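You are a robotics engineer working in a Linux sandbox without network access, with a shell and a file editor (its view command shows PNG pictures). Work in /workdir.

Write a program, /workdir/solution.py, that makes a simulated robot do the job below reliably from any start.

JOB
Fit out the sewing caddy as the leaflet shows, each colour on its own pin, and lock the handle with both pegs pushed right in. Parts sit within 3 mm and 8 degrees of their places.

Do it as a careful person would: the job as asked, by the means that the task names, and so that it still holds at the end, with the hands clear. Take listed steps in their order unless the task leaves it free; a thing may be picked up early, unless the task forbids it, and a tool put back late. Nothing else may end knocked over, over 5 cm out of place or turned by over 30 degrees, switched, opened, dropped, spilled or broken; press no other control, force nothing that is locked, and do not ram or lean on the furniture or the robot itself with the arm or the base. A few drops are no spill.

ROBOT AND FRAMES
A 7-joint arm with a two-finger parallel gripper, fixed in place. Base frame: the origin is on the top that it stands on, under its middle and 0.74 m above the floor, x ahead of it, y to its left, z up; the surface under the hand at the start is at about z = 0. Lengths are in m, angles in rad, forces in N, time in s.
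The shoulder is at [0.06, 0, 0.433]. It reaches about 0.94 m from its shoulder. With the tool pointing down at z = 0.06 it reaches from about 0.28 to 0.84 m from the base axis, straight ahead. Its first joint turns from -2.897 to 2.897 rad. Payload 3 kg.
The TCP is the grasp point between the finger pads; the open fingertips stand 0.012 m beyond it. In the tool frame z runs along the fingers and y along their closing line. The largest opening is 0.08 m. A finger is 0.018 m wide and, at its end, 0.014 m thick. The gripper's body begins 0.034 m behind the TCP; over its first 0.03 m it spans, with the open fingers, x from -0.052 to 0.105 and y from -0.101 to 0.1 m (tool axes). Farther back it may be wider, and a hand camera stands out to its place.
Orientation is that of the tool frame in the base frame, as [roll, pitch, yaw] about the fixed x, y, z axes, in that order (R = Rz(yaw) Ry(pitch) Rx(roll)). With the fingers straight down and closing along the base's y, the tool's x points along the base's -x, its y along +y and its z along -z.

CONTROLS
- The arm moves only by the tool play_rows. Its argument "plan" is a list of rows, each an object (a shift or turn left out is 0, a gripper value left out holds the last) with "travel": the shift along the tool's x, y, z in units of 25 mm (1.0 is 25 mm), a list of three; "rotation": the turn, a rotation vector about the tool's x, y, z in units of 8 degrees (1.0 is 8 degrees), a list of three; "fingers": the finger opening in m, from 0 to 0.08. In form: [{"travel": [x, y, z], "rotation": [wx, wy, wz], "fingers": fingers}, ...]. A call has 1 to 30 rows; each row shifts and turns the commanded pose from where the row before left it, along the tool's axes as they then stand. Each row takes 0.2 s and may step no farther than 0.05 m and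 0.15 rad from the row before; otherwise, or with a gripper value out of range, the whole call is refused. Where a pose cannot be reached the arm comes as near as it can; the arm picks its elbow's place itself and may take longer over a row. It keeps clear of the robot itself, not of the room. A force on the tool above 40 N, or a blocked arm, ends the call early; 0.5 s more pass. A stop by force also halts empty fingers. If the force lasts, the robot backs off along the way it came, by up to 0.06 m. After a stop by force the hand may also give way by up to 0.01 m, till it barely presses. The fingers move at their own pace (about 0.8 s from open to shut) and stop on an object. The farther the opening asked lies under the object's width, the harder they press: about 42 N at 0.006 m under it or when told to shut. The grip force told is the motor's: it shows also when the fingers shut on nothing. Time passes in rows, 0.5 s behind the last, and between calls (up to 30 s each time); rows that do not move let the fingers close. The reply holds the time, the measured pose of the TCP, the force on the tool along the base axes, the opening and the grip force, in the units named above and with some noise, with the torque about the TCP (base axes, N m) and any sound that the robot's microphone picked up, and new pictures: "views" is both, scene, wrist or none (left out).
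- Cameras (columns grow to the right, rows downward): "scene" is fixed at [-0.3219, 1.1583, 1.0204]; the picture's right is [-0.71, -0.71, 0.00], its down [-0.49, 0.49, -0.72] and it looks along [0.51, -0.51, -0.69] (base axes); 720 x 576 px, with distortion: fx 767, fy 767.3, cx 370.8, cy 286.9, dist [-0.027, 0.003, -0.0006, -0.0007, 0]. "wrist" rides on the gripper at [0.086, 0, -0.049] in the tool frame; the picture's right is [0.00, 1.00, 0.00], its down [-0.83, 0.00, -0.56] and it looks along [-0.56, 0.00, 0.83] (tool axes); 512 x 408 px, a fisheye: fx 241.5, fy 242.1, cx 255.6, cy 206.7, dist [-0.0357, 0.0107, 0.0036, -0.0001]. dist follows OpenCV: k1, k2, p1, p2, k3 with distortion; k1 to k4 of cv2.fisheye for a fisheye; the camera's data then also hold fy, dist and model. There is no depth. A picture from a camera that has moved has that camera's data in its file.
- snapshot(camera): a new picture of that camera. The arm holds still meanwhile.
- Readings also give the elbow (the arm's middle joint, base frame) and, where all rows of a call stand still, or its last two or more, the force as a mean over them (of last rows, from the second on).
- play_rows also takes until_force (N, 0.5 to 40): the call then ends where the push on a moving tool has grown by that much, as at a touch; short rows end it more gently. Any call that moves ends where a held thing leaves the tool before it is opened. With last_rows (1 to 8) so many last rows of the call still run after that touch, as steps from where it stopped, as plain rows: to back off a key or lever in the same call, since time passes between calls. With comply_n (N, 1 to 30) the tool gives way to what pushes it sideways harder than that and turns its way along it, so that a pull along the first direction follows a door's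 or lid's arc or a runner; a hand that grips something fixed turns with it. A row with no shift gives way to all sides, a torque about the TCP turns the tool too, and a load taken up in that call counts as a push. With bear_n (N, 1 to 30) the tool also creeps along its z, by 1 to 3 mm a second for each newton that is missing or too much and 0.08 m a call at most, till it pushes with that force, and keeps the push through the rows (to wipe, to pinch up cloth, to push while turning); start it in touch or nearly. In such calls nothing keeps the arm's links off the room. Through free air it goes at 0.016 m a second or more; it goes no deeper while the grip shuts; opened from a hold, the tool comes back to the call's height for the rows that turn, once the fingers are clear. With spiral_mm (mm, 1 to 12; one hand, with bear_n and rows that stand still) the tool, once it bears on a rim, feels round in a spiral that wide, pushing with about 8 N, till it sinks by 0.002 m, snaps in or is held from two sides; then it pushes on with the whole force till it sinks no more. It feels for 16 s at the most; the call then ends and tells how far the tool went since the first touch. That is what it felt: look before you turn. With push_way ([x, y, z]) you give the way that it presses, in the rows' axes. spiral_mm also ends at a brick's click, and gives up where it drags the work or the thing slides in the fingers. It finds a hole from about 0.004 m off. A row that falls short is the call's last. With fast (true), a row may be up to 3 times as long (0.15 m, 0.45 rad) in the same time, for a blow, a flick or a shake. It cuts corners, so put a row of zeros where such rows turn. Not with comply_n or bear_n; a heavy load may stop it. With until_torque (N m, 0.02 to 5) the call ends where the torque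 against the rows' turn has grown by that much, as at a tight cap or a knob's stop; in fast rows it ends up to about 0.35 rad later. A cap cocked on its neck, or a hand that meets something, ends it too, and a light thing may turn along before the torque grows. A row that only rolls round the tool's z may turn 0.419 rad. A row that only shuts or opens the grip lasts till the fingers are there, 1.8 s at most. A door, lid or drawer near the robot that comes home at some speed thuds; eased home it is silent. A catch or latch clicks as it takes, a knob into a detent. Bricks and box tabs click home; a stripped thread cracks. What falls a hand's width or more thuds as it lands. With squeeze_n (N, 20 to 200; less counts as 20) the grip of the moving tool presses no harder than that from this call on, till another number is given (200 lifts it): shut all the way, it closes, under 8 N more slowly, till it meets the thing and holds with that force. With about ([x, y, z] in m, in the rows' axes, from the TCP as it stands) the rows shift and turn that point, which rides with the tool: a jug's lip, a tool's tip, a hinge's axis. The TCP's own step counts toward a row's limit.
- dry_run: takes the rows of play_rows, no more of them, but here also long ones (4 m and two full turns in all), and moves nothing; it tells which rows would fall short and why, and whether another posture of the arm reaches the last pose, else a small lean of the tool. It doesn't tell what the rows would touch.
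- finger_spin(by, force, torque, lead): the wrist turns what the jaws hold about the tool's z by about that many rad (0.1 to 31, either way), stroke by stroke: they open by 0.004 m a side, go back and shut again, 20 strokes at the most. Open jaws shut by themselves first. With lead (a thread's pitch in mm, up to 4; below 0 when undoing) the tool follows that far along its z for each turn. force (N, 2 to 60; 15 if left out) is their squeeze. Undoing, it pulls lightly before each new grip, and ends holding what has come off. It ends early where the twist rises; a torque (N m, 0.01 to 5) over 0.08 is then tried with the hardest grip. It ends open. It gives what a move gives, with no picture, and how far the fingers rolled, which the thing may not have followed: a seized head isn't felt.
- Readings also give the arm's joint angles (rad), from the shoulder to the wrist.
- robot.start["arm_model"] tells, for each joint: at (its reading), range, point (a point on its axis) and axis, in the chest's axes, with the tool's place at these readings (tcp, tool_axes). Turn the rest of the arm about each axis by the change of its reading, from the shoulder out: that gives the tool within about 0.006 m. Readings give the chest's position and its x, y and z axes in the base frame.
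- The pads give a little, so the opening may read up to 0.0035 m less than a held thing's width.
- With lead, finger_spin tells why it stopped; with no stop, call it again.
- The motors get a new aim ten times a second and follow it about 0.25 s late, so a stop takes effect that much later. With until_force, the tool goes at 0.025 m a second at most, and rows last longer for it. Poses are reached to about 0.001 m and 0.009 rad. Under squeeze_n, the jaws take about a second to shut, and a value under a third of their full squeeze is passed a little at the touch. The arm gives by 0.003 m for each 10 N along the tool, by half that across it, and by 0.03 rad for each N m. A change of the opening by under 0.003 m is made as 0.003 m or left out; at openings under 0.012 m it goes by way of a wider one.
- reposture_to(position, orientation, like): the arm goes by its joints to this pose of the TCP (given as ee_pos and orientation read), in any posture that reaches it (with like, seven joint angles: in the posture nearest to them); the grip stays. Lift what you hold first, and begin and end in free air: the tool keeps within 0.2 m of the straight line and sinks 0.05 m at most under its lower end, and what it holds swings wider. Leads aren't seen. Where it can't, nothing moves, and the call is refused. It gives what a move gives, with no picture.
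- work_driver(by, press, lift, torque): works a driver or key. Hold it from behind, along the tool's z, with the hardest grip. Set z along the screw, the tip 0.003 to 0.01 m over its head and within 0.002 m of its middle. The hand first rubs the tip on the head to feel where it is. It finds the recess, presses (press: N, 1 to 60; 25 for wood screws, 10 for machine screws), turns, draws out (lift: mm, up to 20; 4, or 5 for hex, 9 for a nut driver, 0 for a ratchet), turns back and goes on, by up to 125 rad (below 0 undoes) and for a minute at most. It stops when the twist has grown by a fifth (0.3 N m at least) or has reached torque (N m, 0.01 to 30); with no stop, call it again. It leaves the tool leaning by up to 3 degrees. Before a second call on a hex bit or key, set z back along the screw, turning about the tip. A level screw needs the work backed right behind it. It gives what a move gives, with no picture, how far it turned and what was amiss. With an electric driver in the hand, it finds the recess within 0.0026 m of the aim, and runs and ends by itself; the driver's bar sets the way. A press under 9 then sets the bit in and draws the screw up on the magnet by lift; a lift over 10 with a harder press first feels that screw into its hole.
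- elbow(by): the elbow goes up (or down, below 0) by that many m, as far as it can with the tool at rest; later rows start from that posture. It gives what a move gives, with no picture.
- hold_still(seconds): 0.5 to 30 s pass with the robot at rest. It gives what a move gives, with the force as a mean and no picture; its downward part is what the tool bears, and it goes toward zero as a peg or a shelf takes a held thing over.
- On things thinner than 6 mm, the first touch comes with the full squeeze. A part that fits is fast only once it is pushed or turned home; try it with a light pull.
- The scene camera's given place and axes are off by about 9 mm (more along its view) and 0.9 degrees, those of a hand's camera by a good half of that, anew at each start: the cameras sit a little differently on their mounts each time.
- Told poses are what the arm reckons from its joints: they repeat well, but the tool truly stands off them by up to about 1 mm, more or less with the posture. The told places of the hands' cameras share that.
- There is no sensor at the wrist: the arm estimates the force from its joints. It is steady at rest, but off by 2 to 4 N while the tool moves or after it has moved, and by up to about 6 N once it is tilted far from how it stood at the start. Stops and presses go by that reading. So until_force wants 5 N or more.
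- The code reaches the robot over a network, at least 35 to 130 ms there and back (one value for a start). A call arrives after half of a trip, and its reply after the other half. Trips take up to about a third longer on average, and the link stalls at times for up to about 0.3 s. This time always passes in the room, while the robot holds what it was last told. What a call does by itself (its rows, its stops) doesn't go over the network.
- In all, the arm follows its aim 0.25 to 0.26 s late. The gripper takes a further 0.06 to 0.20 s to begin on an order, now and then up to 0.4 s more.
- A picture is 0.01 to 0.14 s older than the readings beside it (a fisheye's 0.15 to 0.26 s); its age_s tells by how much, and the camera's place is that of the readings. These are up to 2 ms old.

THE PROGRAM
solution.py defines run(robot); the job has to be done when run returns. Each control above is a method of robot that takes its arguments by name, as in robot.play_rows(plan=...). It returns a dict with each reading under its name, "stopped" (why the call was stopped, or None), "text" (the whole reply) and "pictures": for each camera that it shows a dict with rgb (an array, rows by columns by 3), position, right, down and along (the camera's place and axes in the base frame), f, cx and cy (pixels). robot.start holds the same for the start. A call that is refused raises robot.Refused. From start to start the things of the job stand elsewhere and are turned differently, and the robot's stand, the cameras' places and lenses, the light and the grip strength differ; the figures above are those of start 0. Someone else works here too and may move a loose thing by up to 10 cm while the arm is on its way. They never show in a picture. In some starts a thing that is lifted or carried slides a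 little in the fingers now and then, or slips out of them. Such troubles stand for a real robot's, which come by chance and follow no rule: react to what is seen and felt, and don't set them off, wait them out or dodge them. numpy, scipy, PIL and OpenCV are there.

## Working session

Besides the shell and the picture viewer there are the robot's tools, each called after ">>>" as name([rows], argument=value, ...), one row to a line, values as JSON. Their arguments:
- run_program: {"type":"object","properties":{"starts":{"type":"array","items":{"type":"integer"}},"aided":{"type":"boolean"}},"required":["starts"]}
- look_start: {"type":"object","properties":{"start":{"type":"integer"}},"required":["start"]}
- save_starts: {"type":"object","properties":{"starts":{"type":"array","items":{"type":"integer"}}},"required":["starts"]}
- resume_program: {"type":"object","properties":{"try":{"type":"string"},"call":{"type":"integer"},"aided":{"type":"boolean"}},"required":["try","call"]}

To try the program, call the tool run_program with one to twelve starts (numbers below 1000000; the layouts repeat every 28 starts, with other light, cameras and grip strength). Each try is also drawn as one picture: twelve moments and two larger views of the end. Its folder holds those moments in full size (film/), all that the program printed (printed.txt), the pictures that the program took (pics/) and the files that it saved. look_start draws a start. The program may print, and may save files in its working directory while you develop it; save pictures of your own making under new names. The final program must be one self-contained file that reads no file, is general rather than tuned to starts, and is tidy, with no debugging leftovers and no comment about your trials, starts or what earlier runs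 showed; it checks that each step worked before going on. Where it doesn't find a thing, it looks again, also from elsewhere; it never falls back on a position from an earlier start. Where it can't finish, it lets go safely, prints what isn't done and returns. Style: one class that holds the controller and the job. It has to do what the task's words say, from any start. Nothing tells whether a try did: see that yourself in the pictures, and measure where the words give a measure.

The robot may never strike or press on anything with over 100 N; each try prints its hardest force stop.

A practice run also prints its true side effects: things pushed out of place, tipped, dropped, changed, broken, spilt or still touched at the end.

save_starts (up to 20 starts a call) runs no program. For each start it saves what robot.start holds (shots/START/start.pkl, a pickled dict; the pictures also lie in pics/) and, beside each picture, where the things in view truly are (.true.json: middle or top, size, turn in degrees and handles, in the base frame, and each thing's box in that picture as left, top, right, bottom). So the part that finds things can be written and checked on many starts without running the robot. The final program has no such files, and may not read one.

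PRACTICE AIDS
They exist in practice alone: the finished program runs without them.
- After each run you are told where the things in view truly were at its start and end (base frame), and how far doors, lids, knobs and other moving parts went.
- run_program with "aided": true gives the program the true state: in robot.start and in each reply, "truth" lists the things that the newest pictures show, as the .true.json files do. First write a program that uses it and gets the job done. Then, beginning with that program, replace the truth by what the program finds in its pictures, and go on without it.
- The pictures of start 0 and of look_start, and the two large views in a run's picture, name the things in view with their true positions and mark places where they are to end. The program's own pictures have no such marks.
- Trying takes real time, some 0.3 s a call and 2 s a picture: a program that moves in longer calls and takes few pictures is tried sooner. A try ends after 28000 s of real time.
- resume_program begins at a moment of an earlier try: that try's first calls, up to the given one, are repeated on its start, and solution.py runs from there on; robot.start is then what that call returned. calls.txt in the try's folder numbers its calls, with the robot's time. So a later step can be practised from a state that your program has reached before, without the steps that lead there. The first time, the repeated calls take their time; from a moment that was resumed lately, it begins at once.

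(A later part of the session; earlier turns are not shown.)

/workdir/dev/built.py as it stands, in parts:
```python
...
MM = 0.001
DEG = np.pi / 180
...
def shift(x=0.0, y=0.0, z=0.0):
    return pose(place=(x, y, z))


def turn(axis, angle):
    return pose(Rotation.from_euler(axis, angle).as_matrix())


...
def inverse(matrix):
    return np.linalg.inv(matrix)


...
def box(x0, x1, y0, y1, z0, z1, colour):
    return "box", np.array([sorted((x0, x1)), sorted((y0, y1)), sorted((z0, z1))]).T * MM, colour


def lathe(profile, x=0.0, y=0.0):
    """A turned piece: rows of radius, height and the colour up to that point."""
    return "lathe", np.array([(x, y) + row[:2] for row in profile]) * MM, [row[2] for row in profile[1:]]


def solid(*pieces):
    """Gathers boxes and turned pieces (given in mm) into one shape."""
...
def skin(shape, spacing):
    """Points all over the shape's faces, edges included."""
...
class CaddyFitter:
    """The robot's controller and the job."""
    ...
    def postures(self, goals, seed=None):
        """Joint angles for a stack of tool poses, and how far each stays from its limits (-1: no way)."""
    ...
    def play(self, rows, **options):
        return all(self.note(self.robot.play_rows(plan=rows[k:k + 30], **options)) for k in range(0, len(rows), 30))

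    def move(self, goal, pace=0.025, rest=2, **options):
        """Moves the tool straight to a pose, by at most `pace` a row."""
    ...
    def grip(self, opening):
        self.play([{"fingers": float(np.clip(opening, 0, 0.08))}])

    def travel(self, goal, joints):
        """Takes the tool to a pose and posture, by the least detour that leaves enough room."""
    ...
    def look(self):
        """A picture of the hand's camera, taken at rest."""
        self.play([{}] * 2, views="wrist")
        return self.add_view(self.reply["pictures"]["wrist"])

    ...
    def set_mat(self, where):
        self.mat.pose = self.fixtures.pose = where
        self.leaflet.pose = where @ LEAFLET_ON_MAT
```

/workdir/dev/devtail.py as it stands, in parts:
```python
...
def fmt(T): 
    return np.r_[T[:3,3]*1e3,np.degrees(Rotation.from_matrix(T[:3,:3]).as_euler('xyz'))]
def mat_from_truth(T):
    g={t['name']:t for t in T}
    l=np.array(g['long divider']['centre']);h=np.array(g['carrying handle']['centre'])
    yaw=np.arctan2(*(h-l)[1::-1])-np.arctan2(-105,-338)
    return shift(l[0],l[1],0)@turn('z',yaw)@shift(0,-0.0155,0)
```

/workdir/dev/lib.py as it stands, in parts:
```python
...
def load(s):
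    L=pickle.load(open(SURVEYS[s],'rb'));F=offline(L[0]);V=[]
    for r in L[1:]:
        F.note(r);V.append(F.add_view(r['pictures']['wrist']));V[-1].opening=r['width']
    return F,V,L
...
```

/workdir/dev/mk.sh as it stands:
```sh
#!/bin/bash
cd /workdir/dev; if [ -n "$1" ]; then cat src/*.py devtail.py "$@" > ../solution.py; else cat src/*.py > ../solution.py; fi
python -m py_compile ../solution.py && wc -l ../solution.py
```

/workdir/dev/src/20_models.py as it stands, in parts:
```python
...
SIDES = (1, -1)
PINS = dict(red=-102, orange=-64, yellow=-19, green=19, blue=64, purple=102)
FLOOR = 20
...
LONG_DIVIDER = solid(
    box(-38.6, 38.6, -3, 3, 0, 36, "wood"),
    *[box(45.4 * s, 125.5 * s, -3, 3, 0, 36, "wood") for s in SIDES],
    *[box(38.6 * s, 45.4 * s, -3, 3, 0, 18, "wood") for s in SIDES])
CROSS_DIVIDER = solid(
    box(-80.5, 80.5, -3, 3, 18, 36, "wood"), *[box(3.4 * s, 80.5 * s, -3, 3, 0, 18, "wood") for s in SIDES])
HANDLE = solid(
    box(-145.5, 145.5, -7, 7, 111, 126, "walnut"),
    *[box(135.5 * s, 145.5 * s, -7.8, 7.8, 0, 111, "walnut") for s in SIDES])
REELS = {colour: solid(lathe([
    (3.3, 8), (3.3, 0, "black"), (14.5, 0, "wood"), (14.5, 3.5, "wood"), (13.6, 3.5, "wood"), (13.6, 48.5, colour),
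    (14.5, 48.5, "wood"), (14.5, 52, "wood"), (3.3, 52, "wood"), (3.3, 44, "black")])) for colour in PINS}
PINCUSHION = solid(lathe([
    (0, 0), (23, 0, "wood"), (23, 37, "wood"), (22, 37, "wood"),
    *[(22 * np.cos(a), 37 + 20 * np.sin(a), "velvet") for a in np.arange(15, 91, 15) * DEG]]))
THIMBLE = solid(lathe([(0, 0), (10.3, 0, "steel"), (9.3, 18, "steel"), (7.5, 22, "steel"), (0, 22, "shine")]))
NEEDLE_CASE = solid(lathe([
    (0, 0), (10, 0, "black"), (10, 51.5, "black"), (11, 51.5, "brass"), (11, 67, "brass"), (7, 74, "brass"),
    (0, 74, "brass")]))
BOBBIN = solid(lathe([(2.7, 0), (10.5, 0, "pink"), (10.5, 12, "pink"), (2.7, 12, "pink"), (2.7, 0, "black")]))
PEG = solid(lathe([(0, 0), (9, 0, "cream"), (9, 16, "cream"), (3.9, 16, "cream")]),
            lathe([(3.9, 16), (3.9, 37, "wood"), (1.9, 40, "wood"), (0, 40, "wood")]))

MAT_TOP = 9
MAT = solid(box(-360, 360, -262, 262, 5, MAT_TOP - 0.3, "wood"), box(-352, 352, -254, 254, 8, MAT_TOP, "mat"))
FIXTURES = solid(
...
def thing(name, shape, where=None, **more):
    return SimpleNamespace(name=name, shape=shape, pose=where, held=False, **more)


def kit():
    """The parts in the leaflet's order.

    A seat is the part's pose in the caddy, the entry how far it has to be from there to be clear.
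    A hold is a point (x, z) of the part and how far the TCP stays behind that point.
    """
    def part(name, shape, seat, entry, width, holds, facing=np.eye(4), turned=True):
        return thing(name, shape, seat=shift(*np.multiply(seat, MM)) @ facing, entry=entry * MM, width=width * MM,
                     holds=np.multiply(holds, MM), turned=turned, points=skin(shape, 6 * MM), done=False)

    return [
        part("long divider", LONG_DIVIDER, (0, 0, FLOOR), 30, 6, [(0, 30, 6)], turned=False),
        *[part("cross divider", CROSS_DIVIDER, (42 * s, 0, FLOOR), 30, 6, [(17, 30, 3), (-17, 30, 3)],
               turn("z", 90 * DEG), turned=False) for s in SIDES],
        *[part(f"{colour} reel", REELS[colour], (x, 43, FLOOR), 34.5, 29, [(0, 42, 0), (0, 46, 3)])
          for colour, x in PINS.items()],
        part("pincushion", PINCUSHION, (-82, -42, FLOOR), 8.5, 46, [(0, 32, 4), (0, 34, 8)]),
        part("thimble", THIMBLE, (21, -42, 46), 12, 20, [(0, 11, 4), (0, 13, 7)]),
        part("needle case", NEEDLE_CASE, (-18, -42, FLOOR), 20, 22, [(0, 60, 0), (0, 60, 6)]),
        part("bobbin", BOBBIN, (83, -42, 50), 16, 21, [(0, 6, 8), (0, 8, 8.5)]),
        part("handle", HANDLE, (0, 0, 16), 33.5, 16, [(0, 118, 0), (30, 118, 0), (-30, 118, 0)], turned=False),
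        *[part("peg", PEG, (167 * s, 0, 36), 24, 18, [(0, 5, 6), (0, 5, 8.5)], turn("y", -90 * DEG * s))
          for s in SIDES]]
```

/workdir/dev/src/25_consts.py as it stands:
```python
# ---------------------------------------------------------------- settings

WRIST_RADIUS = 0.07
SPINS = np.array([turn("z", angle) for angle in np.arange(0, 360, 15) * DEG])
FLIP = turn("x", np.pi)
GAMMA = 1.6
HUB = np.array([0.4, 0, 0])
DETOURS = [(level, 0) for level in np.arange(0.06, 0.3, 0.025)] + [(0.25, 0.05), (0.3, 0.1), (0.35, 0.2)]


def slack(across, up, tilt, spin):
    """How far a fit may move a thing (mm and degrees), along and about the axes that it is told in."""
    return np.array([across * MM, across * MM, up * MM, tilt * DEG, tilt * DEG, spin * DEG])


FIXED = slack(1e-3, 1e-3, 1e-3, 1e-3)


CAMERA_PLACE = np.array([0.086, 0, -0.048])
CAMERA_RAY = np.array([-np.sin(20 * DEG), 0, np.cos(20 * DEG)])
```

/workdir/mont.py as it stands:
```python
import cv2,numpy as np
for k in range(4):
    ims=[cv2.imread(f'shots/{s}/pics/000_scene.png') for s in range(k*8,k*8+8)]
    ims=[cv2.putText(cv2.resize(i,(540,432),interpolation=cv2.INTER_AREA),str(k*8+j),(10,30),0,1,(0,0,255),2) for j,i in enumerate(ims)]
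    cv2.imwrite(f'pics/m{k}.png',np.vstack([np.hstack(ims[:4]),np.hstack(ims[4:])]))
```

```bash
cd /workdir; cat dev/lib.py dev/devtail.py dev/x_survey.py dev/t9.py dev/mont.py
```

```text
import sys,glob,pickle,time,os;sys.path.insert(0,'/workdir/dev')
_src=''.join(open(f).read() for f in sorted(glob.glob('/workdir/dev/src/*.py')))
open('/workdir/dev/built.py','w').write(_src)
exec(compile(_src,'/workdir/dev/built.py','exec'))
np.set_printoptions(precision=2,suppress=True,linewidth=200)
def fmt(T): 
    return np.r_[T[:3,3]*1e3,np.degrees(Rotation.from_matrix(T[:3,:3]).as_euler('xyz'))]
def offline(start):
    return CaddyFitter(SimpleNamespace(start=start))
def draw(F,v,items,zoom=2,size=None,at=None):
    im=cv2.resize((255*(v.lens['rgb']/255.)**0.7).astype(np.uint8)[:,:,::-1],None,fx=zoom,fy=zoom,interpolation=cv2.INTER_CUBIC);U=[np.zeros((0,2))]
    for it in items:
        if it.pose is None:continue
        P,T=F.edges(it,v,8/zoom);uv=project(v.lens,F.camera(v),P);U.append(uv)
        for u in uv:cv2.circle(im,tuple(np.round(((u+0.5)*zoom-0.5)*4).astype(int)),4,(0,255,0),-1,cv2.LINE_AA,2)
    if size:
        c=(project(v.lens,F.camera(v),at) if at is not None else np.vstack(U).mean(0) if len(np.vstack(U)) else np.zeros(2))*zoom
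        return cv2.getRectSubPix(im,size if isinstance(size,tuple) else (size,size),(float(c[0]),float(c[1])))
    return im
def label(im,t): return cv2.putText(im.copy(),str(t),(4,16),0,0.5,(0,255,255),1,cv2.LINE_AA)
def show(ims,nc=1):
    h=max(i.shape[0] for i in ims);w=max(i.shape[1] for i in ims)
    ims=[cv2.copyMakeBorder(i,0,h-i.shape[0],0,w-i.shape[1],0) for i in ims]
    while len(ims)%nc: ims.append(ims[0]*0)
    cv2.imwrite('/workdir/pics/a.png',np.vstack([np.hstack(ims[i:i+nc]) for i in range(0,len(ims),nc)]))
exec(open('/workdir/dev/devtail.py').read())
SURVEYS={int(f.split('start')[1].split('/')[0]):f for f in sorted(glob.glob('/workdir/runs/00[89]_start*/log.pkl')) if 'start8' not in f}
def truth(r):
    T=r['truth'];return T['things'] if isinstance(T,dict) else T
def load(s):
    L=pickle.load(open(SURVEYS[s],'rb'));F=offline(L[0]);V=[]
    for r in L[1:]:
        F.note(r);V.append(F.add_view(r['pictures']['wrist']));V[-1].opening=r['width']
    return F,V,L
def caddy_truth(T):
    c=[t for t in T if t['name']=='sewing caddy'][0]
    return shift(*c['centre'])@turn('z',c['yaw']*DEG)@shift(z=-0.033)
NAMES={'pincushion':'pincushion','steel thimble':'thimble','needle case':'needle case','wound bobbin':'bobbin','carrying handle':'handle','locking peg':'peg','long divider':'long divider','cross divider':'cross divider',**{c+' cotton reel':c+' reel' for c in PINS}}
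def set_truth(F,T,only_upright=True):
    for p in F.parts:p.pose=None
    for t in T:
        if t['name'] not in NAMES or t['name']=='locking peg' or t['tilt']>1:continue
        p=[p for p in F.parts if p.name==NAMES[t['name']] and p.pose is None][0]
        p.pose=shift(*t['centre'])@turn('z',t['yaw']*DEG)@shift(*-p.shape.middle)

import pickle, time
np.set_printoptions(precision=2,suppress=True,linewidth=200)
def fmt(T): 
    return np.r_[T[:3,3]*1e3,np.degrees(Rotation.from_matrix(T[:3,:3]).as_euler('xyz'))]
def mat_from_truth(T):
    g={t['name']:t for t in T}
    l=np.array(g['long divider']['centre']);h=np.array(g['carrying handle']['centre'])
    yaw=np.arctan2(*(h-l)[1::-1])-np.arctan2(-105,-338)
    return shift(l[0],l[1],0)@turn('z',yaw)@shift(0,-0.0155,0)
def run(robot):
    F=CaddyFitter(robot);log=[robot.start]
    T=robot.start['truth'];T=T['things'] if isinstance(T,dict) else T
    M=mat_from_truth(T);F.set_mat(M)
    F.things.append(thing('all',solid(box(-360,440,-400,60,0,90,'a'),box(-350,-325,-240,60,0,140,'a')),M))
    for (x,y),away,h,lean,op in (((290,-90),.27,180,20,.08),((260,-170),.30,-90,15,.08),((0,-140),.26,-90,20,.05),((-230,-150),.29,-135,15,.03),((-200,-120),.27,0,15,.08),((0,-140),.25,45,5,.015),((30,-140),.25,180,35,.0),((330,-70),.22,-45,15,.08),((200,-270),.25,135,20,.08)):
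        if abs(op-F.opening)>.004:F.grip(op)
        t=F.reply['time']
        v=F.view_from(apply(M,(x*MM,y*MM,.02)),away,(M@turn('z',h*DEG))[:3,0],lean*DEG)
        if v is None:print('no view',x,y,F.reply['text'][:300]);continue
        log.append(F.reply)
    pickle.dump(log,open('log.pkl','wb'))
    print(F.reply['time'])
from lib import *
from collections import defaultdict
S=defaultdict(list);cal={}
for s in sorted(SURVEYS):
    F,V,L=load(s);T=truth(L[0]);M=mat_from_truth(T)@shift(y=.0025);F.set_mat(M);F.caddy.pose=C=caddy_truth(T)
    # coarse pad search
    g=np.arange(-15,15.1,1.5)*MM;G=np.stack(np.meshgrid(g,g,g),-1).reshape(-1,1,3);sc=0
    for v in V[:4]:
        P,t=pad_edges(v.opening);out=np.repeat([[0,0,1],[0,1,0],[-1,0,0],[0,0,1],[0,-1,0],[-1,0,0]],8,0)*MM;im=np.log(v.light.sum(2)+.02)
        sc=sc+(sample(im,project(v.lens,F.mount,P+out-G))-sample(im,project(v.lens,F.mount,P-out-G))).mean(1)
    F.mount=shift(*G[sc.argmax(),0])@F.mount
    F.refine([],V[:4],(3,2),True)
    F.refine([(F.caddy,slack(3,2,2,1))],V,(5,4,3,2,1.5),True)
    set_truth(F,T);C1=inverse(C)@F.caddy.pose
    F.refine([(F.mat,slack(3,.5,.2,.2))],V,(4,3,2))
    print(s,G[sc.argmax(),0]*1e3,'mount',fmt(inverse(F.told_mount)@F.mount),'dcaddy',fmt(C1),'nud',(np.std([v.nudge for v in V],0)*1e3).round(1).max(),'dmat',fmt(inverse(M)@F.mat.pose)[:3],flush=True)
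    cal[s]=F.mount,F.mat.pose,F.caddy.pose
    for vi,v in enumerate(V):
        px=np.stack(np.meshgrid(np.arange(0,512,2.),np.arange(0,280,2.)),-1);cam=F.camera(v);rays=sight(v.lens,cam,px).reshape(-1,3)
        best=np.full(len(rays),np.inf);lab=np.full(len(rays),-1);names=[]
        for o in F.obstacles():
            if o.name in('pedestal',):continue
            d,f=cast(o.shape,o.pose,cam[:3,3],rays);k=d<best;best[k]=d[k]
            nm=[('table' if c=='wood' else 'wall') if o.name=='fixtures' else c for c in o.shape.colours]
            for c in nm:
                if c not in names:names.append(c)
            lab[k]=np.array([names.index(c) for c in nm])[f[k]]
        lab=lab.reshape(px.shape[:2]).astype(np.float32);ok=(cv2.erode(lab,np.ones((3,3)))==cv2.dilate(lab,np.ones((3,3))))&(norm(px-(256,206),axis=2)<240)
        rgb=cv2.GaussianBlur(v.lens['rgb'].astype(np.float32),(0,0),0.8)[:280:2,::2]
        for i,c in enumerate(names):
            x=rgb[ok&(lab==i)]
            if len(x):S[c].append(np.c_[x,np.full(len(x),s),np.full(len(x),vi)][np.random.permutation(len(x))[:300]])
pickle.dump(cal,open('cal0.pkl','wb'));pickle.dump({c:np.vstack(x) for c,x in S.items()},open('cols.pkl','wb'))
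import sys,pickle,cv2,numpy as np
L=pickle.load(open(sys.argv[1]+'/log.pkl','rb'))
idx=eval(sys.argv[2]);sc=float(sys.argv[3]) if len(sys.argv)>3 else 1;nc=int(sys.argv[4]) if len(sys.argv)>4 else 3
ims=[]
for i in idx:
    p=list(L[i]['pictures'].values())[0]['rgb'][:,:,::-1]
    p=cv2.resize(p,(int(512*sc),int(408*sc)),interpolation=cv2.INTER_CUBIC)
    ims.append(cv2.putText(p.copy(),str(i),(5,25),0,0.8,(0,255,255),2))
while len(ims)%nc: ims.append(ims[0]*0)
cv2.imwrite('/workdir/pics/a.png',np.vstack([np.hstack(ims[i:i+nc]) for i in range(0,len(ims),nc)]))
```

View /workdir/start0/pics/000_scene.png

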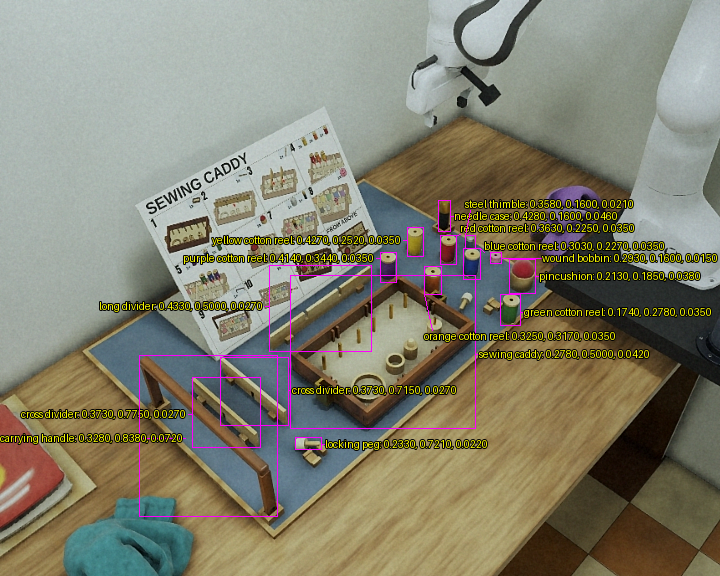

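```bash
cd /workdir; python dev/mont.py runs/009_start14 "range(1,10)" 1 3; python - <<'E'
import json
T=json.load(open('/workdir/shots/14/pics/000_scene.true.json')) if False else None
import glob
f=glob.glob('/workdir/shots/14/pics/*scene*.true.json')[0]
d=json.load(open(f))
d=d['things'] if isinstance(d,dict) else d
for t in d: print(t)
E
```

```text
{'name': 'sewing caddy', 'centre': [0.497, -0.189, 0.042], 'size': [0.302, 0.18, 0.066], 'yaw': -148.0, 'tilt': 0, 'foot_top_z': [0.009, 0.075], 'box': [323, 242, 464, 398]}
{'name': 'long divider', 'centre': [0.5, -0.376, 0.027], 'size': [0.251, 0.006, 0.036], 'yaw': -180.0, 'tilt': 0, 'foot_top_z': [0.009, 0.045], 'box': [252, 236, 317, 351]}
{'name': 'cross divider', 'centre': [0.775, -0.316, 0.027], 'size': [0.161, 0.006, 0.036], 'yaw': -90.0, 'tilt': 0, 'foot_top_z': [0.009, 0.045], 'box': [194, 412, 297, 460]}
{'name': 'cross divider', 'centre': [0.715, -0.316, 0.027], 'size': [0.161, 0.006, 0.036], 'yaw': -90.0, 'tilt': 0, 'foot_top_z': [0.009, 0.045], 'box': [215, 379, 313, 425]}
{'name': 'red cotton reel', 'centre': [0.253, -0.324, 0.035], 'size': [0.029, 0.029, 0.052], 'yaw': 44.0, 'tilt': 0, 'foot_top_z': [0.009, 0.061], 'box': [355, 192, 369, 221]}
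{'name': 'orange cotton reel', 'centre': [0.274, -0.39, 0.035], 'size': [0.029, 0.029, 0.052], 'yaw': 167.0, 'tilt': 0, 'foot_top_z': [0.009, 0.061], 'box': [320, 191, 335, 220]}
{'name': 'yellow cotton reel', 'centre': [0.225, -0.381, 0.035], 'size': [0.029, 0.029, 0.052], 'yaw': -180.0, 'tilt': 0, 'foot_top_z': [0.009, 0.061], 'box': [334, 177, 348, 206]}
{'name': 'green cotton reel', 'centre': [0.282, -0.071, 0.014], 'size': [0.029, 0.029, 0.052], 'yaw': 180.0, 'tilt': 90, 'foot_top_z': [-0.003, 0.031], 'box': [465, 244, 496, 265]}
{'name': 'blue cotton reel', 'centre': [0.229, -0.268, 0.035], 'size': [0.029, 0.029, 0.052], 'yaw': -54.0, 'tilt': 0, 'foot_top_z': [0.009, 0.061], 'box': [384, 190, 400, 220]}
{'name': 'purple cotton reel', 'centre': [0.328, -0.38, 0.035], 'size': [0.029, 0.029, 0.052], 'yaw': -55.0, 'tilt': 0, 'foot_top_z': [0.009, 0.061], 'box': [314, 209, 330, 239]}
{'name': 'wound bobbin', 'centre': [0.22, -0.22, 0.015], 'size': [0.021, 0.021, 0.012], 'yaw': -15.0, 'tilt': 0, 'foot_top_z': [0.009, 0.021], 'box': [410, 210, 421, 221]}
{'name': 'pincushion', 'centre': [0.185, -0.156, 0.038], 'size': [0.046, 0.046, 0.057], 'yaw': -180.0, 'tilt': 0, 'foot_top_z': [0.009, 0.066], 'box': [438, 194, 461, 221]}
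{'name': 'needle case', 'centre': [0.176, -0.342, 0.046], 'size': [0.022, 0.022, 0.074], 'yaw': 11.0, 'tilt': 0, 'foot_top_z': [0.009, 0.083], 'box': [361, 161, 372, 194]}
{'name': 'steel thimble', 'centre': [0.16, -0.301, 0.021], 'size': [0.021, 0.021, 0.023], 'yaw': -180.0, 'tilt': 0, 'foot_top_z': [0.009, 0.032], 'box': [382, 180, 392, 194]}
{'name': 'carrying handle', 'centre': [0.838, -0.271, 0.072], 'size': [0.291, 0.016, 0.126], 'yaw': -90.0, 'tilt': 0, 'foot_top_z': [0.009, 0.135], 'box': [139, 414, 354, 530]}
{'name': 'locking peg', 'centre': [0.721, -0.157, 0.026], 'size': [0.04, 0.018, 0.018], 'yaw': 0.0, 'tilt': 4, 'foot_top_z': [0.016, 0.036], 'box': [350, 426, 367, 453]}
```

View /workdir/pics/a.png

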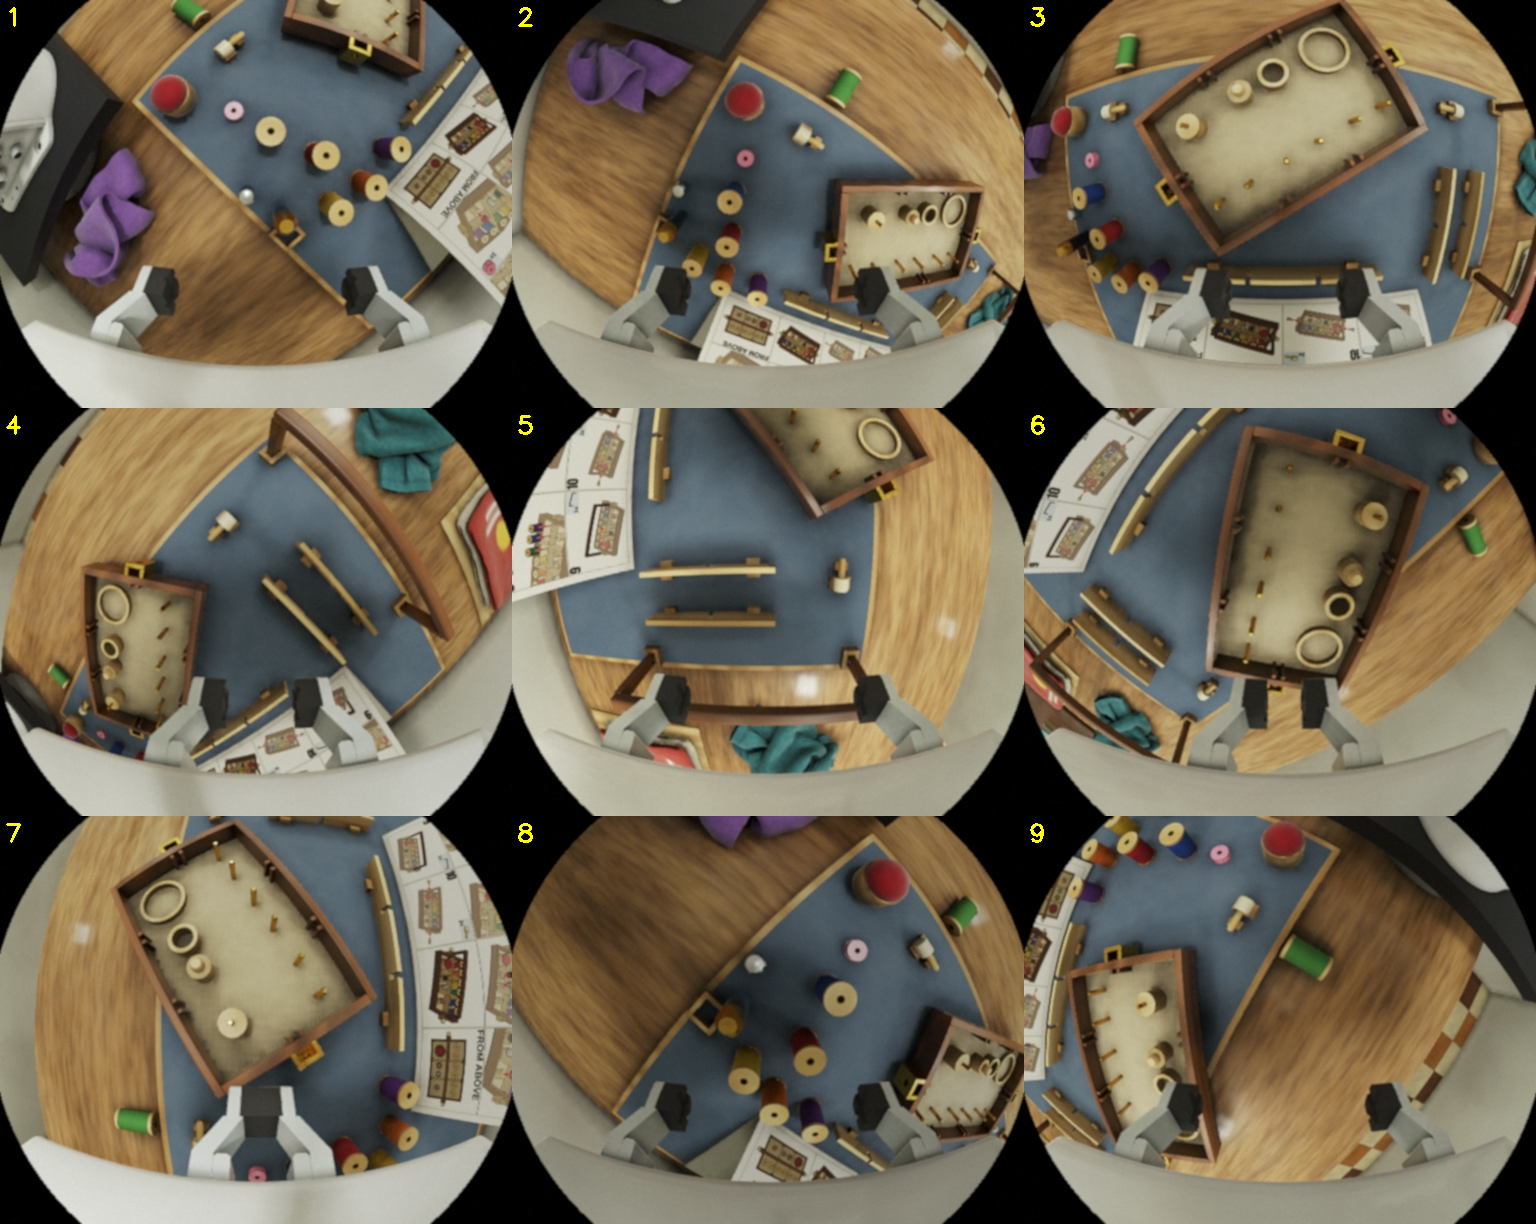

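```bash
cd /workdir/dev; python - <<'E'
import re
p='src/20_models.py';s=open(p).read()
a=s.index('PEG = solid(');b=s.index('MAT_TOP = 9')
s=s[:a]+'''PEG = solid(lathe([(0, 0), (1.9, 0, "wood"), (3.9, 3, "wood"), (3.9, 24, "wood")]),
            lathe([(3.9, 24), (9, 24, "cream"), (9, 40, "cream"), (0, 40, "cream")]))

'''+s[b:]
s=s.replace('MAT = solid(box(-360, 360, -262, 262, 5, MAT_TOP - 0.3, "wood"), box(-352, 352, -254, 254, 8, MAT_TOP, "mat"))',
'MAT = solid(box(-360, 360, -259.5, 259.5, 5, MAT_TOP - 0.3, "wood"), box(-352, 352, -251.5, 251.5, 8, MAT_TOP, "mat"))')
a=s.index('def kit():')
s=s[:a]+'''def kit():
    """The parts in the leaflet's order.

    A seat is the part's pose in the caddy, the entry how far back along its z it is clear of that.
    A hold is a point (x, z) of the part and how far the TCP stays behind that point.
    """
    def part(name, shape, seat, entry, width, holds, alike=SPINS, facing=np.eye(4)):
        return thing(name, shape, seat=shift(*np.multiply(seat, MM)) @ facing, entry=entry * MM, width=width * MM,
                     holds=np.multiply(holds, MM), alike=alike, points=skin(shape, 6 * MM), done=False)

    def either_end(height):
        return np.vstack([SPINS, shift(z=height * MM) @ FLIP @ SPINS])

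    return [
        part("long divider", LONG_DIVIDER, (0, 0, FLOOR), 30, 6, [(0, 30, 6)], HALF_TURNS),
        *[part("cross divider", CROSS_DIVIDER, (42 * s, 0, FLOOR), 30, 6, [(17, 30, 3), (-17, 30, 3)],
               HALF_TURNS, turn("z", 90 * DEG)) for s in SIDES],
        *[part(f"{colour} reel", REELS[colour], (x, 43, FLOOR), 34.5, 29, [(0, 42, 0), (0, 44, 4)], either_end(52))
          for colour, x in PINS.items()],
        part("pincushion", PINCUSHION, (-82, -42, FLOOR), 8.5, 46, [(0, 32, 4), (0, 34, 8)]),
        part("thimble", THIMBLE, (21, -42, 46), 12, 20, [(0, 11, 4), (0, 13, 7)]),
        part("needle case", NEEDLE_CASE, (-18, -42, FLOOR), 20, 22, [(0, 60, 0), (0, 60, 6)]),
        part("bobbin", BOBBIN, (83, -42, 50), 16, 21, [(0, 6, 8), (0, 8, 8.5)], either_end(12)),
        part("handle", HANDLE, (0, 0, 16), 33.5, 16, [(0, 118, 0), (30, 118, 0), (-30, 118, 0)], HALF_TURNS),
        *[part("peg", PEG, (127 * s, 0, 36), 24, 18, [(0, 35, 6), (0, 35, 8.5)], SPINS, turn("y", 90 * DEG * s))
          for s in SIDES]]


'''
open(p,'w').write(s)
p='src/25_consts.py';s=open(p).read()
s=s.replace('FLIP = ','HALF_TURNS = SPINS[::12]\nFLIP = ')
open(p,'w').write(s)
E
cat > x_div.py <<'E'
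def truth(r):
    T=r['truth'];return T['things'] if isinstance(T,dict) else T
def rep(F,t):
    r=F.reply;print(t,'t',r['time'],fmt(inverse(F.mat.pose)@F.tool),'F',r['wrist_force'],'T',r['torque'],'w',r['width'],r['gripper_force'],r['stopped'])
def run(robot):
    F=CaddyFitter(robot);log=[robot.start]
    M=mat_from_truth(truth(robot.start));F.set_mat(M)
    F.things.append(thing('all',solid(box(-360,440,-400,60,0,90,'a'),box(-350,-325,-240,60,0,140,'a')),M))
    F.grip(.03)
    G=M@shift(0,.0155,.009+.036)@turn('z',np.pi)@FLIP
    gs=np.array([shift(z=.12)@G,shift(z=.12)@G@turn('z',np.pi)]);j,m=F.postures(gs);k=m.argmax();print(m)
    print(F.travel(gs[k],j[k]));G=shift(z=-.12)@gs[k]
    F.move(shift(z=.05)@G);F.look();log.append(F.reply);rep(F,'hover')
    for z in (.03,.02,.01,0):
        ok=F.move(shift(z=z)@G,pace=.002,until_force=5);rep(F,z)
        if not ok:break
    F.play([{}]*2,views='both');log.append(F.reply);rep(F,'end')
    F.move(shift(z=.12)@G)
    pickle.dump(log,open('log.pkl','wb'))
E
./mk.sh x_div.py
```

```text
686 ../solution.py
```

>>> run_program(starts=[0], aided=true)

```text
start 0: the program ran to its end; ended at 19 s after 10 calls; force stops 0; side effects: none; picture: runs/010_start0/film.png
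truly, at the start (base frame, m): sewing caddy middle [0.278, 0.5, 0.042], turned -90.0 degrees; long divider middle [0.433, 0.5, 0.027], turned -90.0 degrees; cross divider middle [0.373, 0.775, 0.027], turned 0.0 degrees; cross divider middle [0.373, 0.715, 0.027], turned 0.0 degrees; red cotton reel middle [0.363, 0.225, 0.035], turned -90.0 degrees; orange cotton reel middle [0.325, 0.317, 0.035], turned 68.0 degrees; yellow cotton reel middle [0.427, 0.252, 0.035], turned 149.0 degrees; green cotton reel middle [0.174, 0.278, 0.035], turned 88.0 degrees; blue cotton reel middle [0.303, 0.227, 0.035], turned 52.0 degrees; purple cotton reel middle [0.414, 0.344, 0.035], turned -16.0 degrees; wound bobbin middle [0.293, 0.16, 0.015], turned -90.0 degrees; pincushion middle [0.213, 0.185, 0.038], turned -90.0 degrees; needle case middle [0.428, 0.16, 0.046], turned -90.0 degrees; steel thimble middle [0.358, 0.16, 0.021], turned -90.0 degrees; carrying handle middle [0.328, 0.838, 0.072], turned 0.0 degrees; locking peg middle [0.233, 0.721, 0.022], turned 34.0 degrees
truly, at the end (base frame, m): sewing caddy middle [0.278, 0.5, 0.042], turned -90.0 degrees; long divider middle [0.433, 0.5, 0.027], turned -90.0 degrees; cross divider middle [0.373, 0.775, 0.027], turned 0.0 degrees; cross divider middle [0.373, 0.715, 0.027], turned 0.0 degrees; red cotton reel middle [0.363, 0.225, 0.035], turned -90.0 degrees; orange cotton reel middle [0.325, 0.317, 0.035], turned 68.0 degrees; yellow cotton reel middle [0.427, 0.252, 0.035], turned 149.0 degrees; green cotton reel middle [0.174, 0.278, 0.035], turned 88.0 degrees; blue cotton reel middle [0.303, 0.227, 0.035], turned 52.0 degrees; purple cotton reel middle [0.414, 0.344, 0.035], turned -16.0 degrees; wound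 bobbin middle [0.293, 0.16, 0.015], turned -90.0 degrees; pincushion middle [0.213, 0.185, 0.038], turned -90.0 degrees; needle case middle [0.428, 0.16, 0.046], turned -90.0 degrees; steel thimble middle [0.358, 0.16, 0.021], turned -90.0 degrees; carrying handle middle [0.328, 0.838, 0.072], turned 0.0 degrees; locking peg middle [0.233, 0.721, 0.022], turned 34.0 degrees
[0.22 1.11]
True
hover t 8.9 [   0.     15.5    95.   -179.91    0.23   -0.24] F [-0.3, -0.3, 1.5] T [0.03, -0.14, 0.06] w 0.0302 0.0 None
0.03 t 12.1 [ -0.4   15.7   74.5  179.68  -0.17   0.27] F [-0.3, 0.0, 2.2] T [-0.01, -0.13, 0.26] w 0.0302 0.1 None
0.02 t 14.1 [   0.2    15.8    65.2  -179.79   -0.17   -0.13] F [-1.1, 1.0, 2.1] T [0.0, -0.15, 0.1] w 0.0302 0.1 None
0.01 t 15.8 [   0.     15.7    60.9  -179.62   -0.23   -0.13] F [-0.5, 0.3, 2.1] T [0.0, -0.1, 0.09] w 0.0302 0.1 stopped in row 5: the force on the tool changed by as much as was asked; the commanded pose now lies on the row's line, as far along as the tool got
end t 16.8 [   0.     15.7    60.9  -179.62   -0.11   -0.13] F [-0.5, 0.3, 2.0] T [0.02, -0.1, 0.1] w 0.0302 0.0 None
```

```bash
cd /workdir; python - <<'E'
import pickle,cv2,numpy as np
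L=pickle.load(open('runs/010_start0/log.pkl','rb'))
p=L[-1]['pictures'];a=cv2.resize(p['scene']['rgb'][100:420,150:520,::-1],None,fx=2.5,fy=2.5,interpolation=cv2.INTER_CUBIC)
b=cv2.resize(p['wrist']['rgb'][:,:,::-1],(1004,800),interpolation=cv2.INTER_CUBIC)
cv2.imwrite('pics/a.png',np.hstack([a,b]))
E
cat runs/010_start0/calls.txt | cut -c1-200
```

```text
1 1.4 s play_rows
2 4.3 s reposture_to
3 6.3 s play_rows
4 7.9 s play_rows
5 8.9 s play_rows
6 12.1 s play_rows
7 14.1 s play_rows
8 15.8 s play_rows
9 16.8 s play_rows
10 18.8 s play_rows
```

View /workdir/pics/a.png

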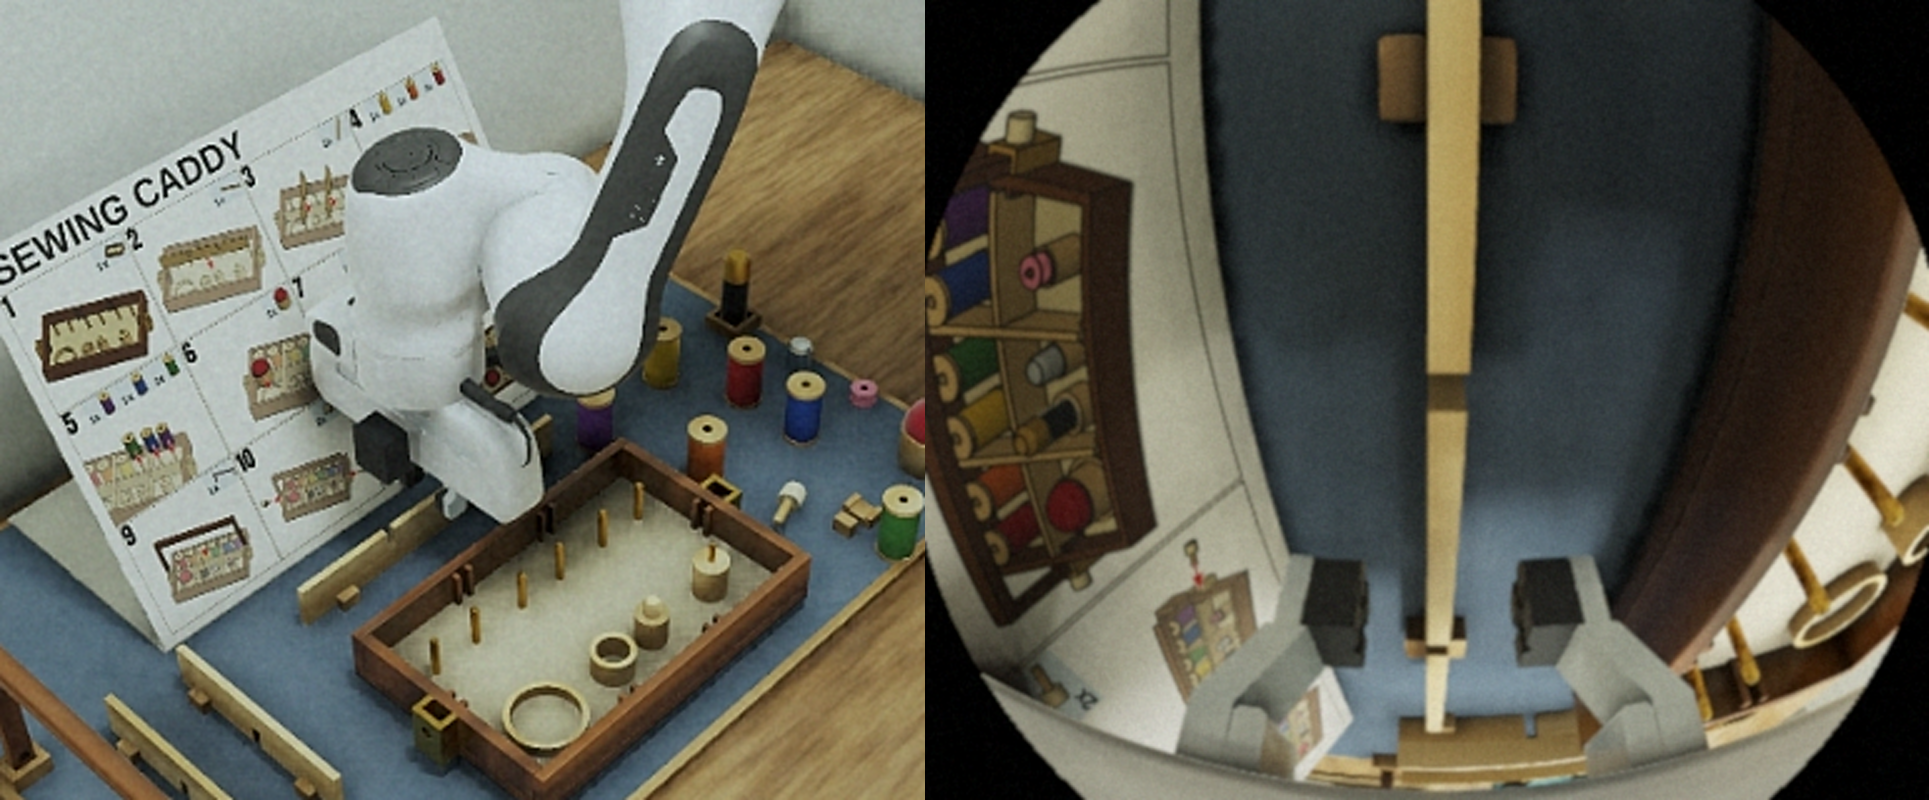

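```bash
cd /workdir/dev; cat > x_div.py <<'E'
def truth(r):
    T=r['truth'];return T['things'] if isinstance(T,dict) else T
def rep(F,t):
    r=F.reply;print(t,'t',r['time'],fmt(inverse(F.mat.pose)@F.tool),'F',r['wrist_force'],'T',r['torque'],'w',r['width'],r['gripper_force'],(r['stopped'] or '')[:50])
def run(robot):
    F=CaddyFitter(robot);log=[robot.start]
    M=mat_from_truth(truth(robot.start));F.set_mat(M)
    F.things.append(thing('all',solid(box(-360,440,-400,60,0,90,'a'),box(-350,-325,-240,60,0,140,'a')),M))
    F.grip(.024)
    G=M@shift(0,.0155,.009+.036)@turn('z',np.pi)@FLIP
    gs=np.array([shift(z=.12)@G]);j,m=F.postures(gs);k=0
    print(F.travel(gs[k],j[k]));G=shift(z=-.12)@gs[k]
    F.move(shift(z=.02)@G);rep(F,'hover')
    F.move(shift(z=.0145)@G,pace=.001,rest=3);rep(F,'press')
    F.move(shift(z=.05)@G)
    G=M@shift(0,.0155,.009)@turn('x',12*DEG)@shift(z=.036)@turn('z',np.pi)@FLIP
    F.move(G@shift(z=-.03));rep(F,'rolled')
    F.move(G,pace=.002,until_force=5);rep(F,'down')
    F.play([{}]*2,views='wrist');log.append(F.reply)
    F.play([{'fingers':0.0}]+[{}]*2,views='wrist');log.append(F.reply);rep(F,'shut')
    for k in range(3):
        F.move(F.tool@shift(z=-.004),pace=.002);rep(F,'up')
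    F.move(F.tool@shift(z=-.04));rep(F,'up')
    F.play([{}]*2,views='wrist');log.append(F.reply)
    print([t for t in truth(F.reply) if t['name']=='long divider'])
    pickle.dump(log,open('log.pkl','wb'))
E
./mk.sh x_div.py
```

```text
693 ../solution.py
```

>>> run_program(starts=[0], aided=true)

```text
start 0: the program ran to its end; ended at 29 s after 15 calls; force stops 0; side effects: none; picture: runs/011_start0/film.png
truly, at the start (base frame, m): sewing caddy middle [0.278, 0.5, 0.042], turned -90.0 degrees; long divider middle [0.433, 0.5, 0.027], turned -90.0 degrees; cross divider middle [0.373, 0.775, 0.027], turned 0.0 degrees; cross divider middle [0.373, 0.715, 0.027], turned 0.0 degrees; red cotton reel middle [0.363, 0.225, 0.035], turned -90.0 degrees; orange cotton reel middle [0.325, 0.317, 0.035], turned 68.0 degrees; yellow cotton reel middle [0.427, 0.252, 0.035], turned 149.0 degrees; green cotton reel middle [0.174, 0.278, 0.035], turned 88.0 degrees; blue cotton reel middle [0.303, 0.227, 0.035], turned 52.0 degrees; purple cotton reel middle [0.414, 0.344, 0.035], turned -16.0 degrees; wound bobbin middle [0.293, 0.16, 0.015], turned -90.0 degrees; pincushion middle [0.213, 0.185, 0.038], turned -90.0 degrees; needle case middle [0.428, 0.16, 0.046], turned -90.0 degrees; steel thimble middle [0.358, 0.16, 0.021], turned -90.0 degrees; carrying handle middle [0.328, 0.838, 0.072], turned 0.0 degrees; locking peg middle [0.233, 0.721, 0.022], turned 34.0 degrees
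truly, at the end (base frame, m): sewing caddy middle [0.273, 0.498, 0.042], turned -90.0 degrees; long divider middle [0.428, 0.503, 0.027], turned -90.0 degrees; cross divider middle [0.37, 0.772, 0.027], turned 0.0 degrees; cross divider middle [0.37, 0.712, 0.027], turned 0.0 degrees; red cotton reel middle [0.356, 0.222, 0.035], turned -90.0 degrees; orange cotton reel middle [0.319, 0.315, 0.035], turned 67.0 degrees; yellow cotton reel middle [0.421, 0.249, 0.035], turned 148.0 degrees; green cotton reel middle [0.168, 0.277, 0.035], turned 88.0 degrees; blue cotton reel middle [0.297, 0.225, 0.035], turned 52.0 degrees; purple cotton reel middle [0.408, 0.341, 0.035], turned -16.0 degrees; wound bobbin middle [0.286, 0.158, 0.015], turned -90.0 degrees; pincushion middle [0.206, 0.183, 0.038], turned -90.0 degrees; needle case middle [0.421, 0.157, 0.046], turned -90.0 degrees; steel thimble middle [0.351, 0.157, 0.021], turned -90.0 degrees; carrying handle middle [0.325, 0.835, 0.072], turned 0.0 degrees; locking peg middle [0.23, 0.72, 0.022], turned 34.0 degrees
True
hover t 10.5 [  -0.4    15.6    65.2   179.91    0.   -179.82] F [-0.4, -0.6, 2.5] T [0.09, -0.11, 0.13] w 0.0244 0.0 
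press t 12.9 [  0.5   15.8   60.3  179.62  -0.29 179.61] F [-2.3, 0.7, 3.5] T [0.06, -0.54, 0.15] w 0.0244 0.2 
rolled t 15.9 [  -0.1     1.9    74.3   168.39   -0.17 -179.59] F [1.0, 0.3, 2.4] T [0.05, 0.11, 0.2] w 0.0244 0.1 
down t 20.1 [  0.2    8.    44.1  168.11   0.17 179.9 ] F [-1.2, -0.3, 3.5] T [0.03, -0.02, 0.18] w 0.0244 0.1 
shut t 22.8 [  0.3   11.    45.3  168.28   0.23 179.78] F [7.2, 0.5, 3.8] T [-0.07, 0.29, 0.11] w 0.0055 41.8 
up t 24.2 [  0.4   10.9   45.5  168.28   0.23 179.78] F [11.6, 5.5, -6.0] T [-0.02, 0.28, 0.13] w 0.0055 42.4 
up t 25.6 [  1.4   10.2   45.8  168.39   0.23 179.78] F [11.7, 6.2, -11.6] T [0.04, 0.3, 0.16] w 0.0055 42.2 
up t 27.2 [  2.5    7.5   46.4  168.62   0.4  179.73] F [11.7, 4.9, -17.4] T [0.11, 0.44, 0.11] w 0.0052 42.1 
up t 28.3 [  0.7   -3.6   94.   167.88   0.17 179.78] F [0.3, -0.2, 1.1] T [0.16, 0.03, 0.06] w 0.0 30.3 stopped in row 3: the held thing left the tool; th
[{'name': 'long divider', 'centre': [0.428, 0.503, 0.027], 'size': [0.251, 0.006, 0.036], 'yaw': -90.0, 'tilt': 0, 'foot_top_z': [0.009, 0.045]}]
```

```bash
cd /workdir; python dev/mont.py runs/011_start0 "range(1,4)" 1.3 3
```

```text
(no output)
```

View /workdir/pics/a.png

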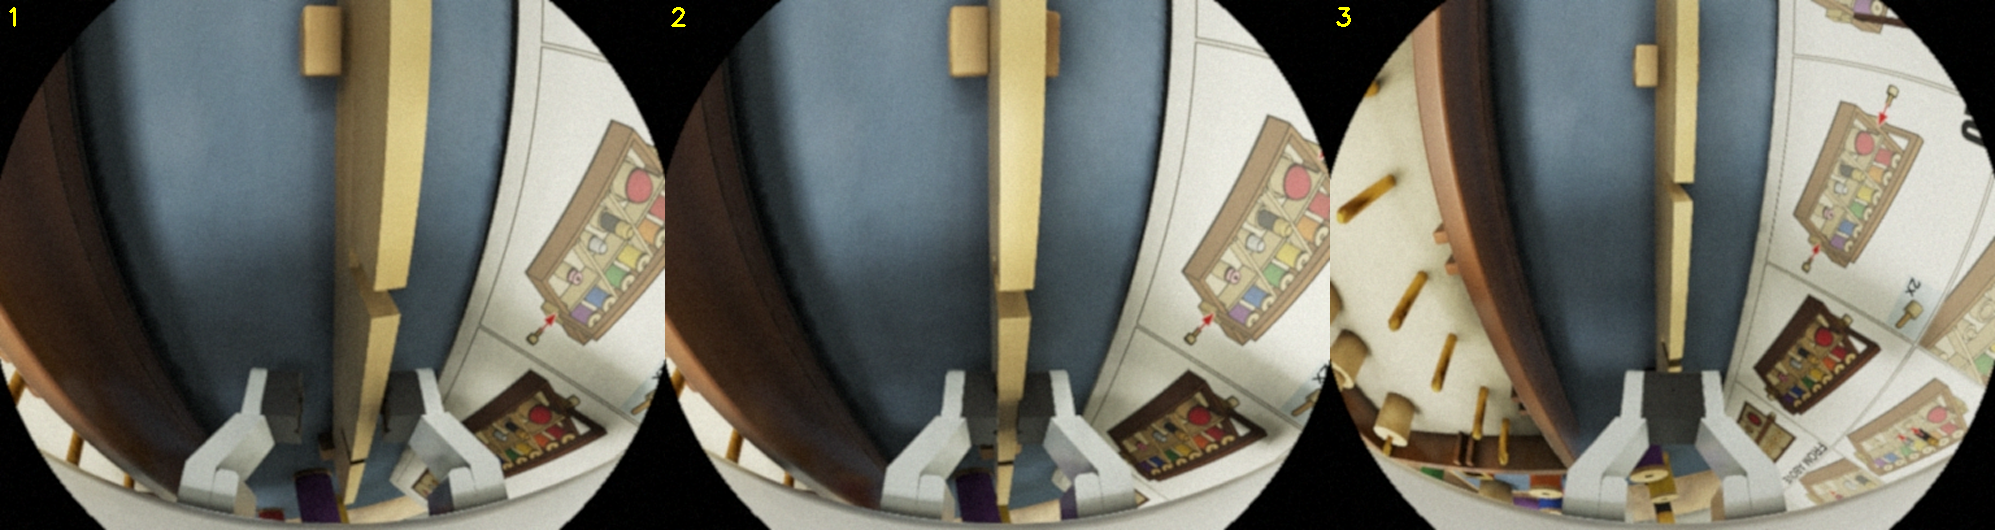

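```bash
cd /workdir/dev
cat > x_div.py <<'E'
def truth(r):
    T=r['truth'];return T['things'] if isinstance(T,dict) else T
def rep(F,t):
    r=F.reply;print(t,fmt(inverse(F.mat.pose)@F.tool)[:4],'F',r['wrist_force'],'T',r['torque'],'w',r['width'],r['gripper_force'],(r['stopped'] or '')[:30])
def run(robot):
    F=CaddyFitter(robot);log=[robot.start]
    M=mat_from_truth(truth(robot.start));F.set_mat(M)
    F.things.append(thing('all',solid(box(-360,440,-400,60,0,90,'a'),box(-350,-325,-240,60,0,140,'a')),M))
    F.grip(.024)
    G=M@shift(0,.0155,.009+.036)@turn('z',np.pi)@FLIP
    gs=np.array([shift(z=.12)@G]);j,m=F.postures(gs);k=0
    print(F.travel(gs[k],j[k]))
    for a in (4,5.5,7):
        G=M@shift(0,.0155,.013)@turn('x',a*DEG)@shift(z=.036)@turn('z',np.pi)@FLIP
        F.move(G@shift(z=-.02))
        F.move(G,pace=.002,until_force=5);rep(F,a)
        F.play([{'fingers':0.0}]+[{}]*2,views='wrist');log.append(F.reply);rep(F,'shut');T0=F.tool
        for k in range(2):
            F.move(F.tool@shift(z=-.003),pace=.0015);rep(F,'up')
        F.move(F.tool@shift(z=-.01),pace=.002);rep(F,'up')
        F.play([{}]*2,views='wrist');log.append(F.reply)
        print([(t['centre'],t['tilt']) for t in truth(F.reply) if t['name']=='long divider'])
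        F.move(T0,pace=.002,until_force=6);rep(F,'back');F.grip(.024)
    pickle.dump(log,open('log.pkl','wb'))
E
./mk.sh x_div.py
```

```text
691 ../solution.py
```

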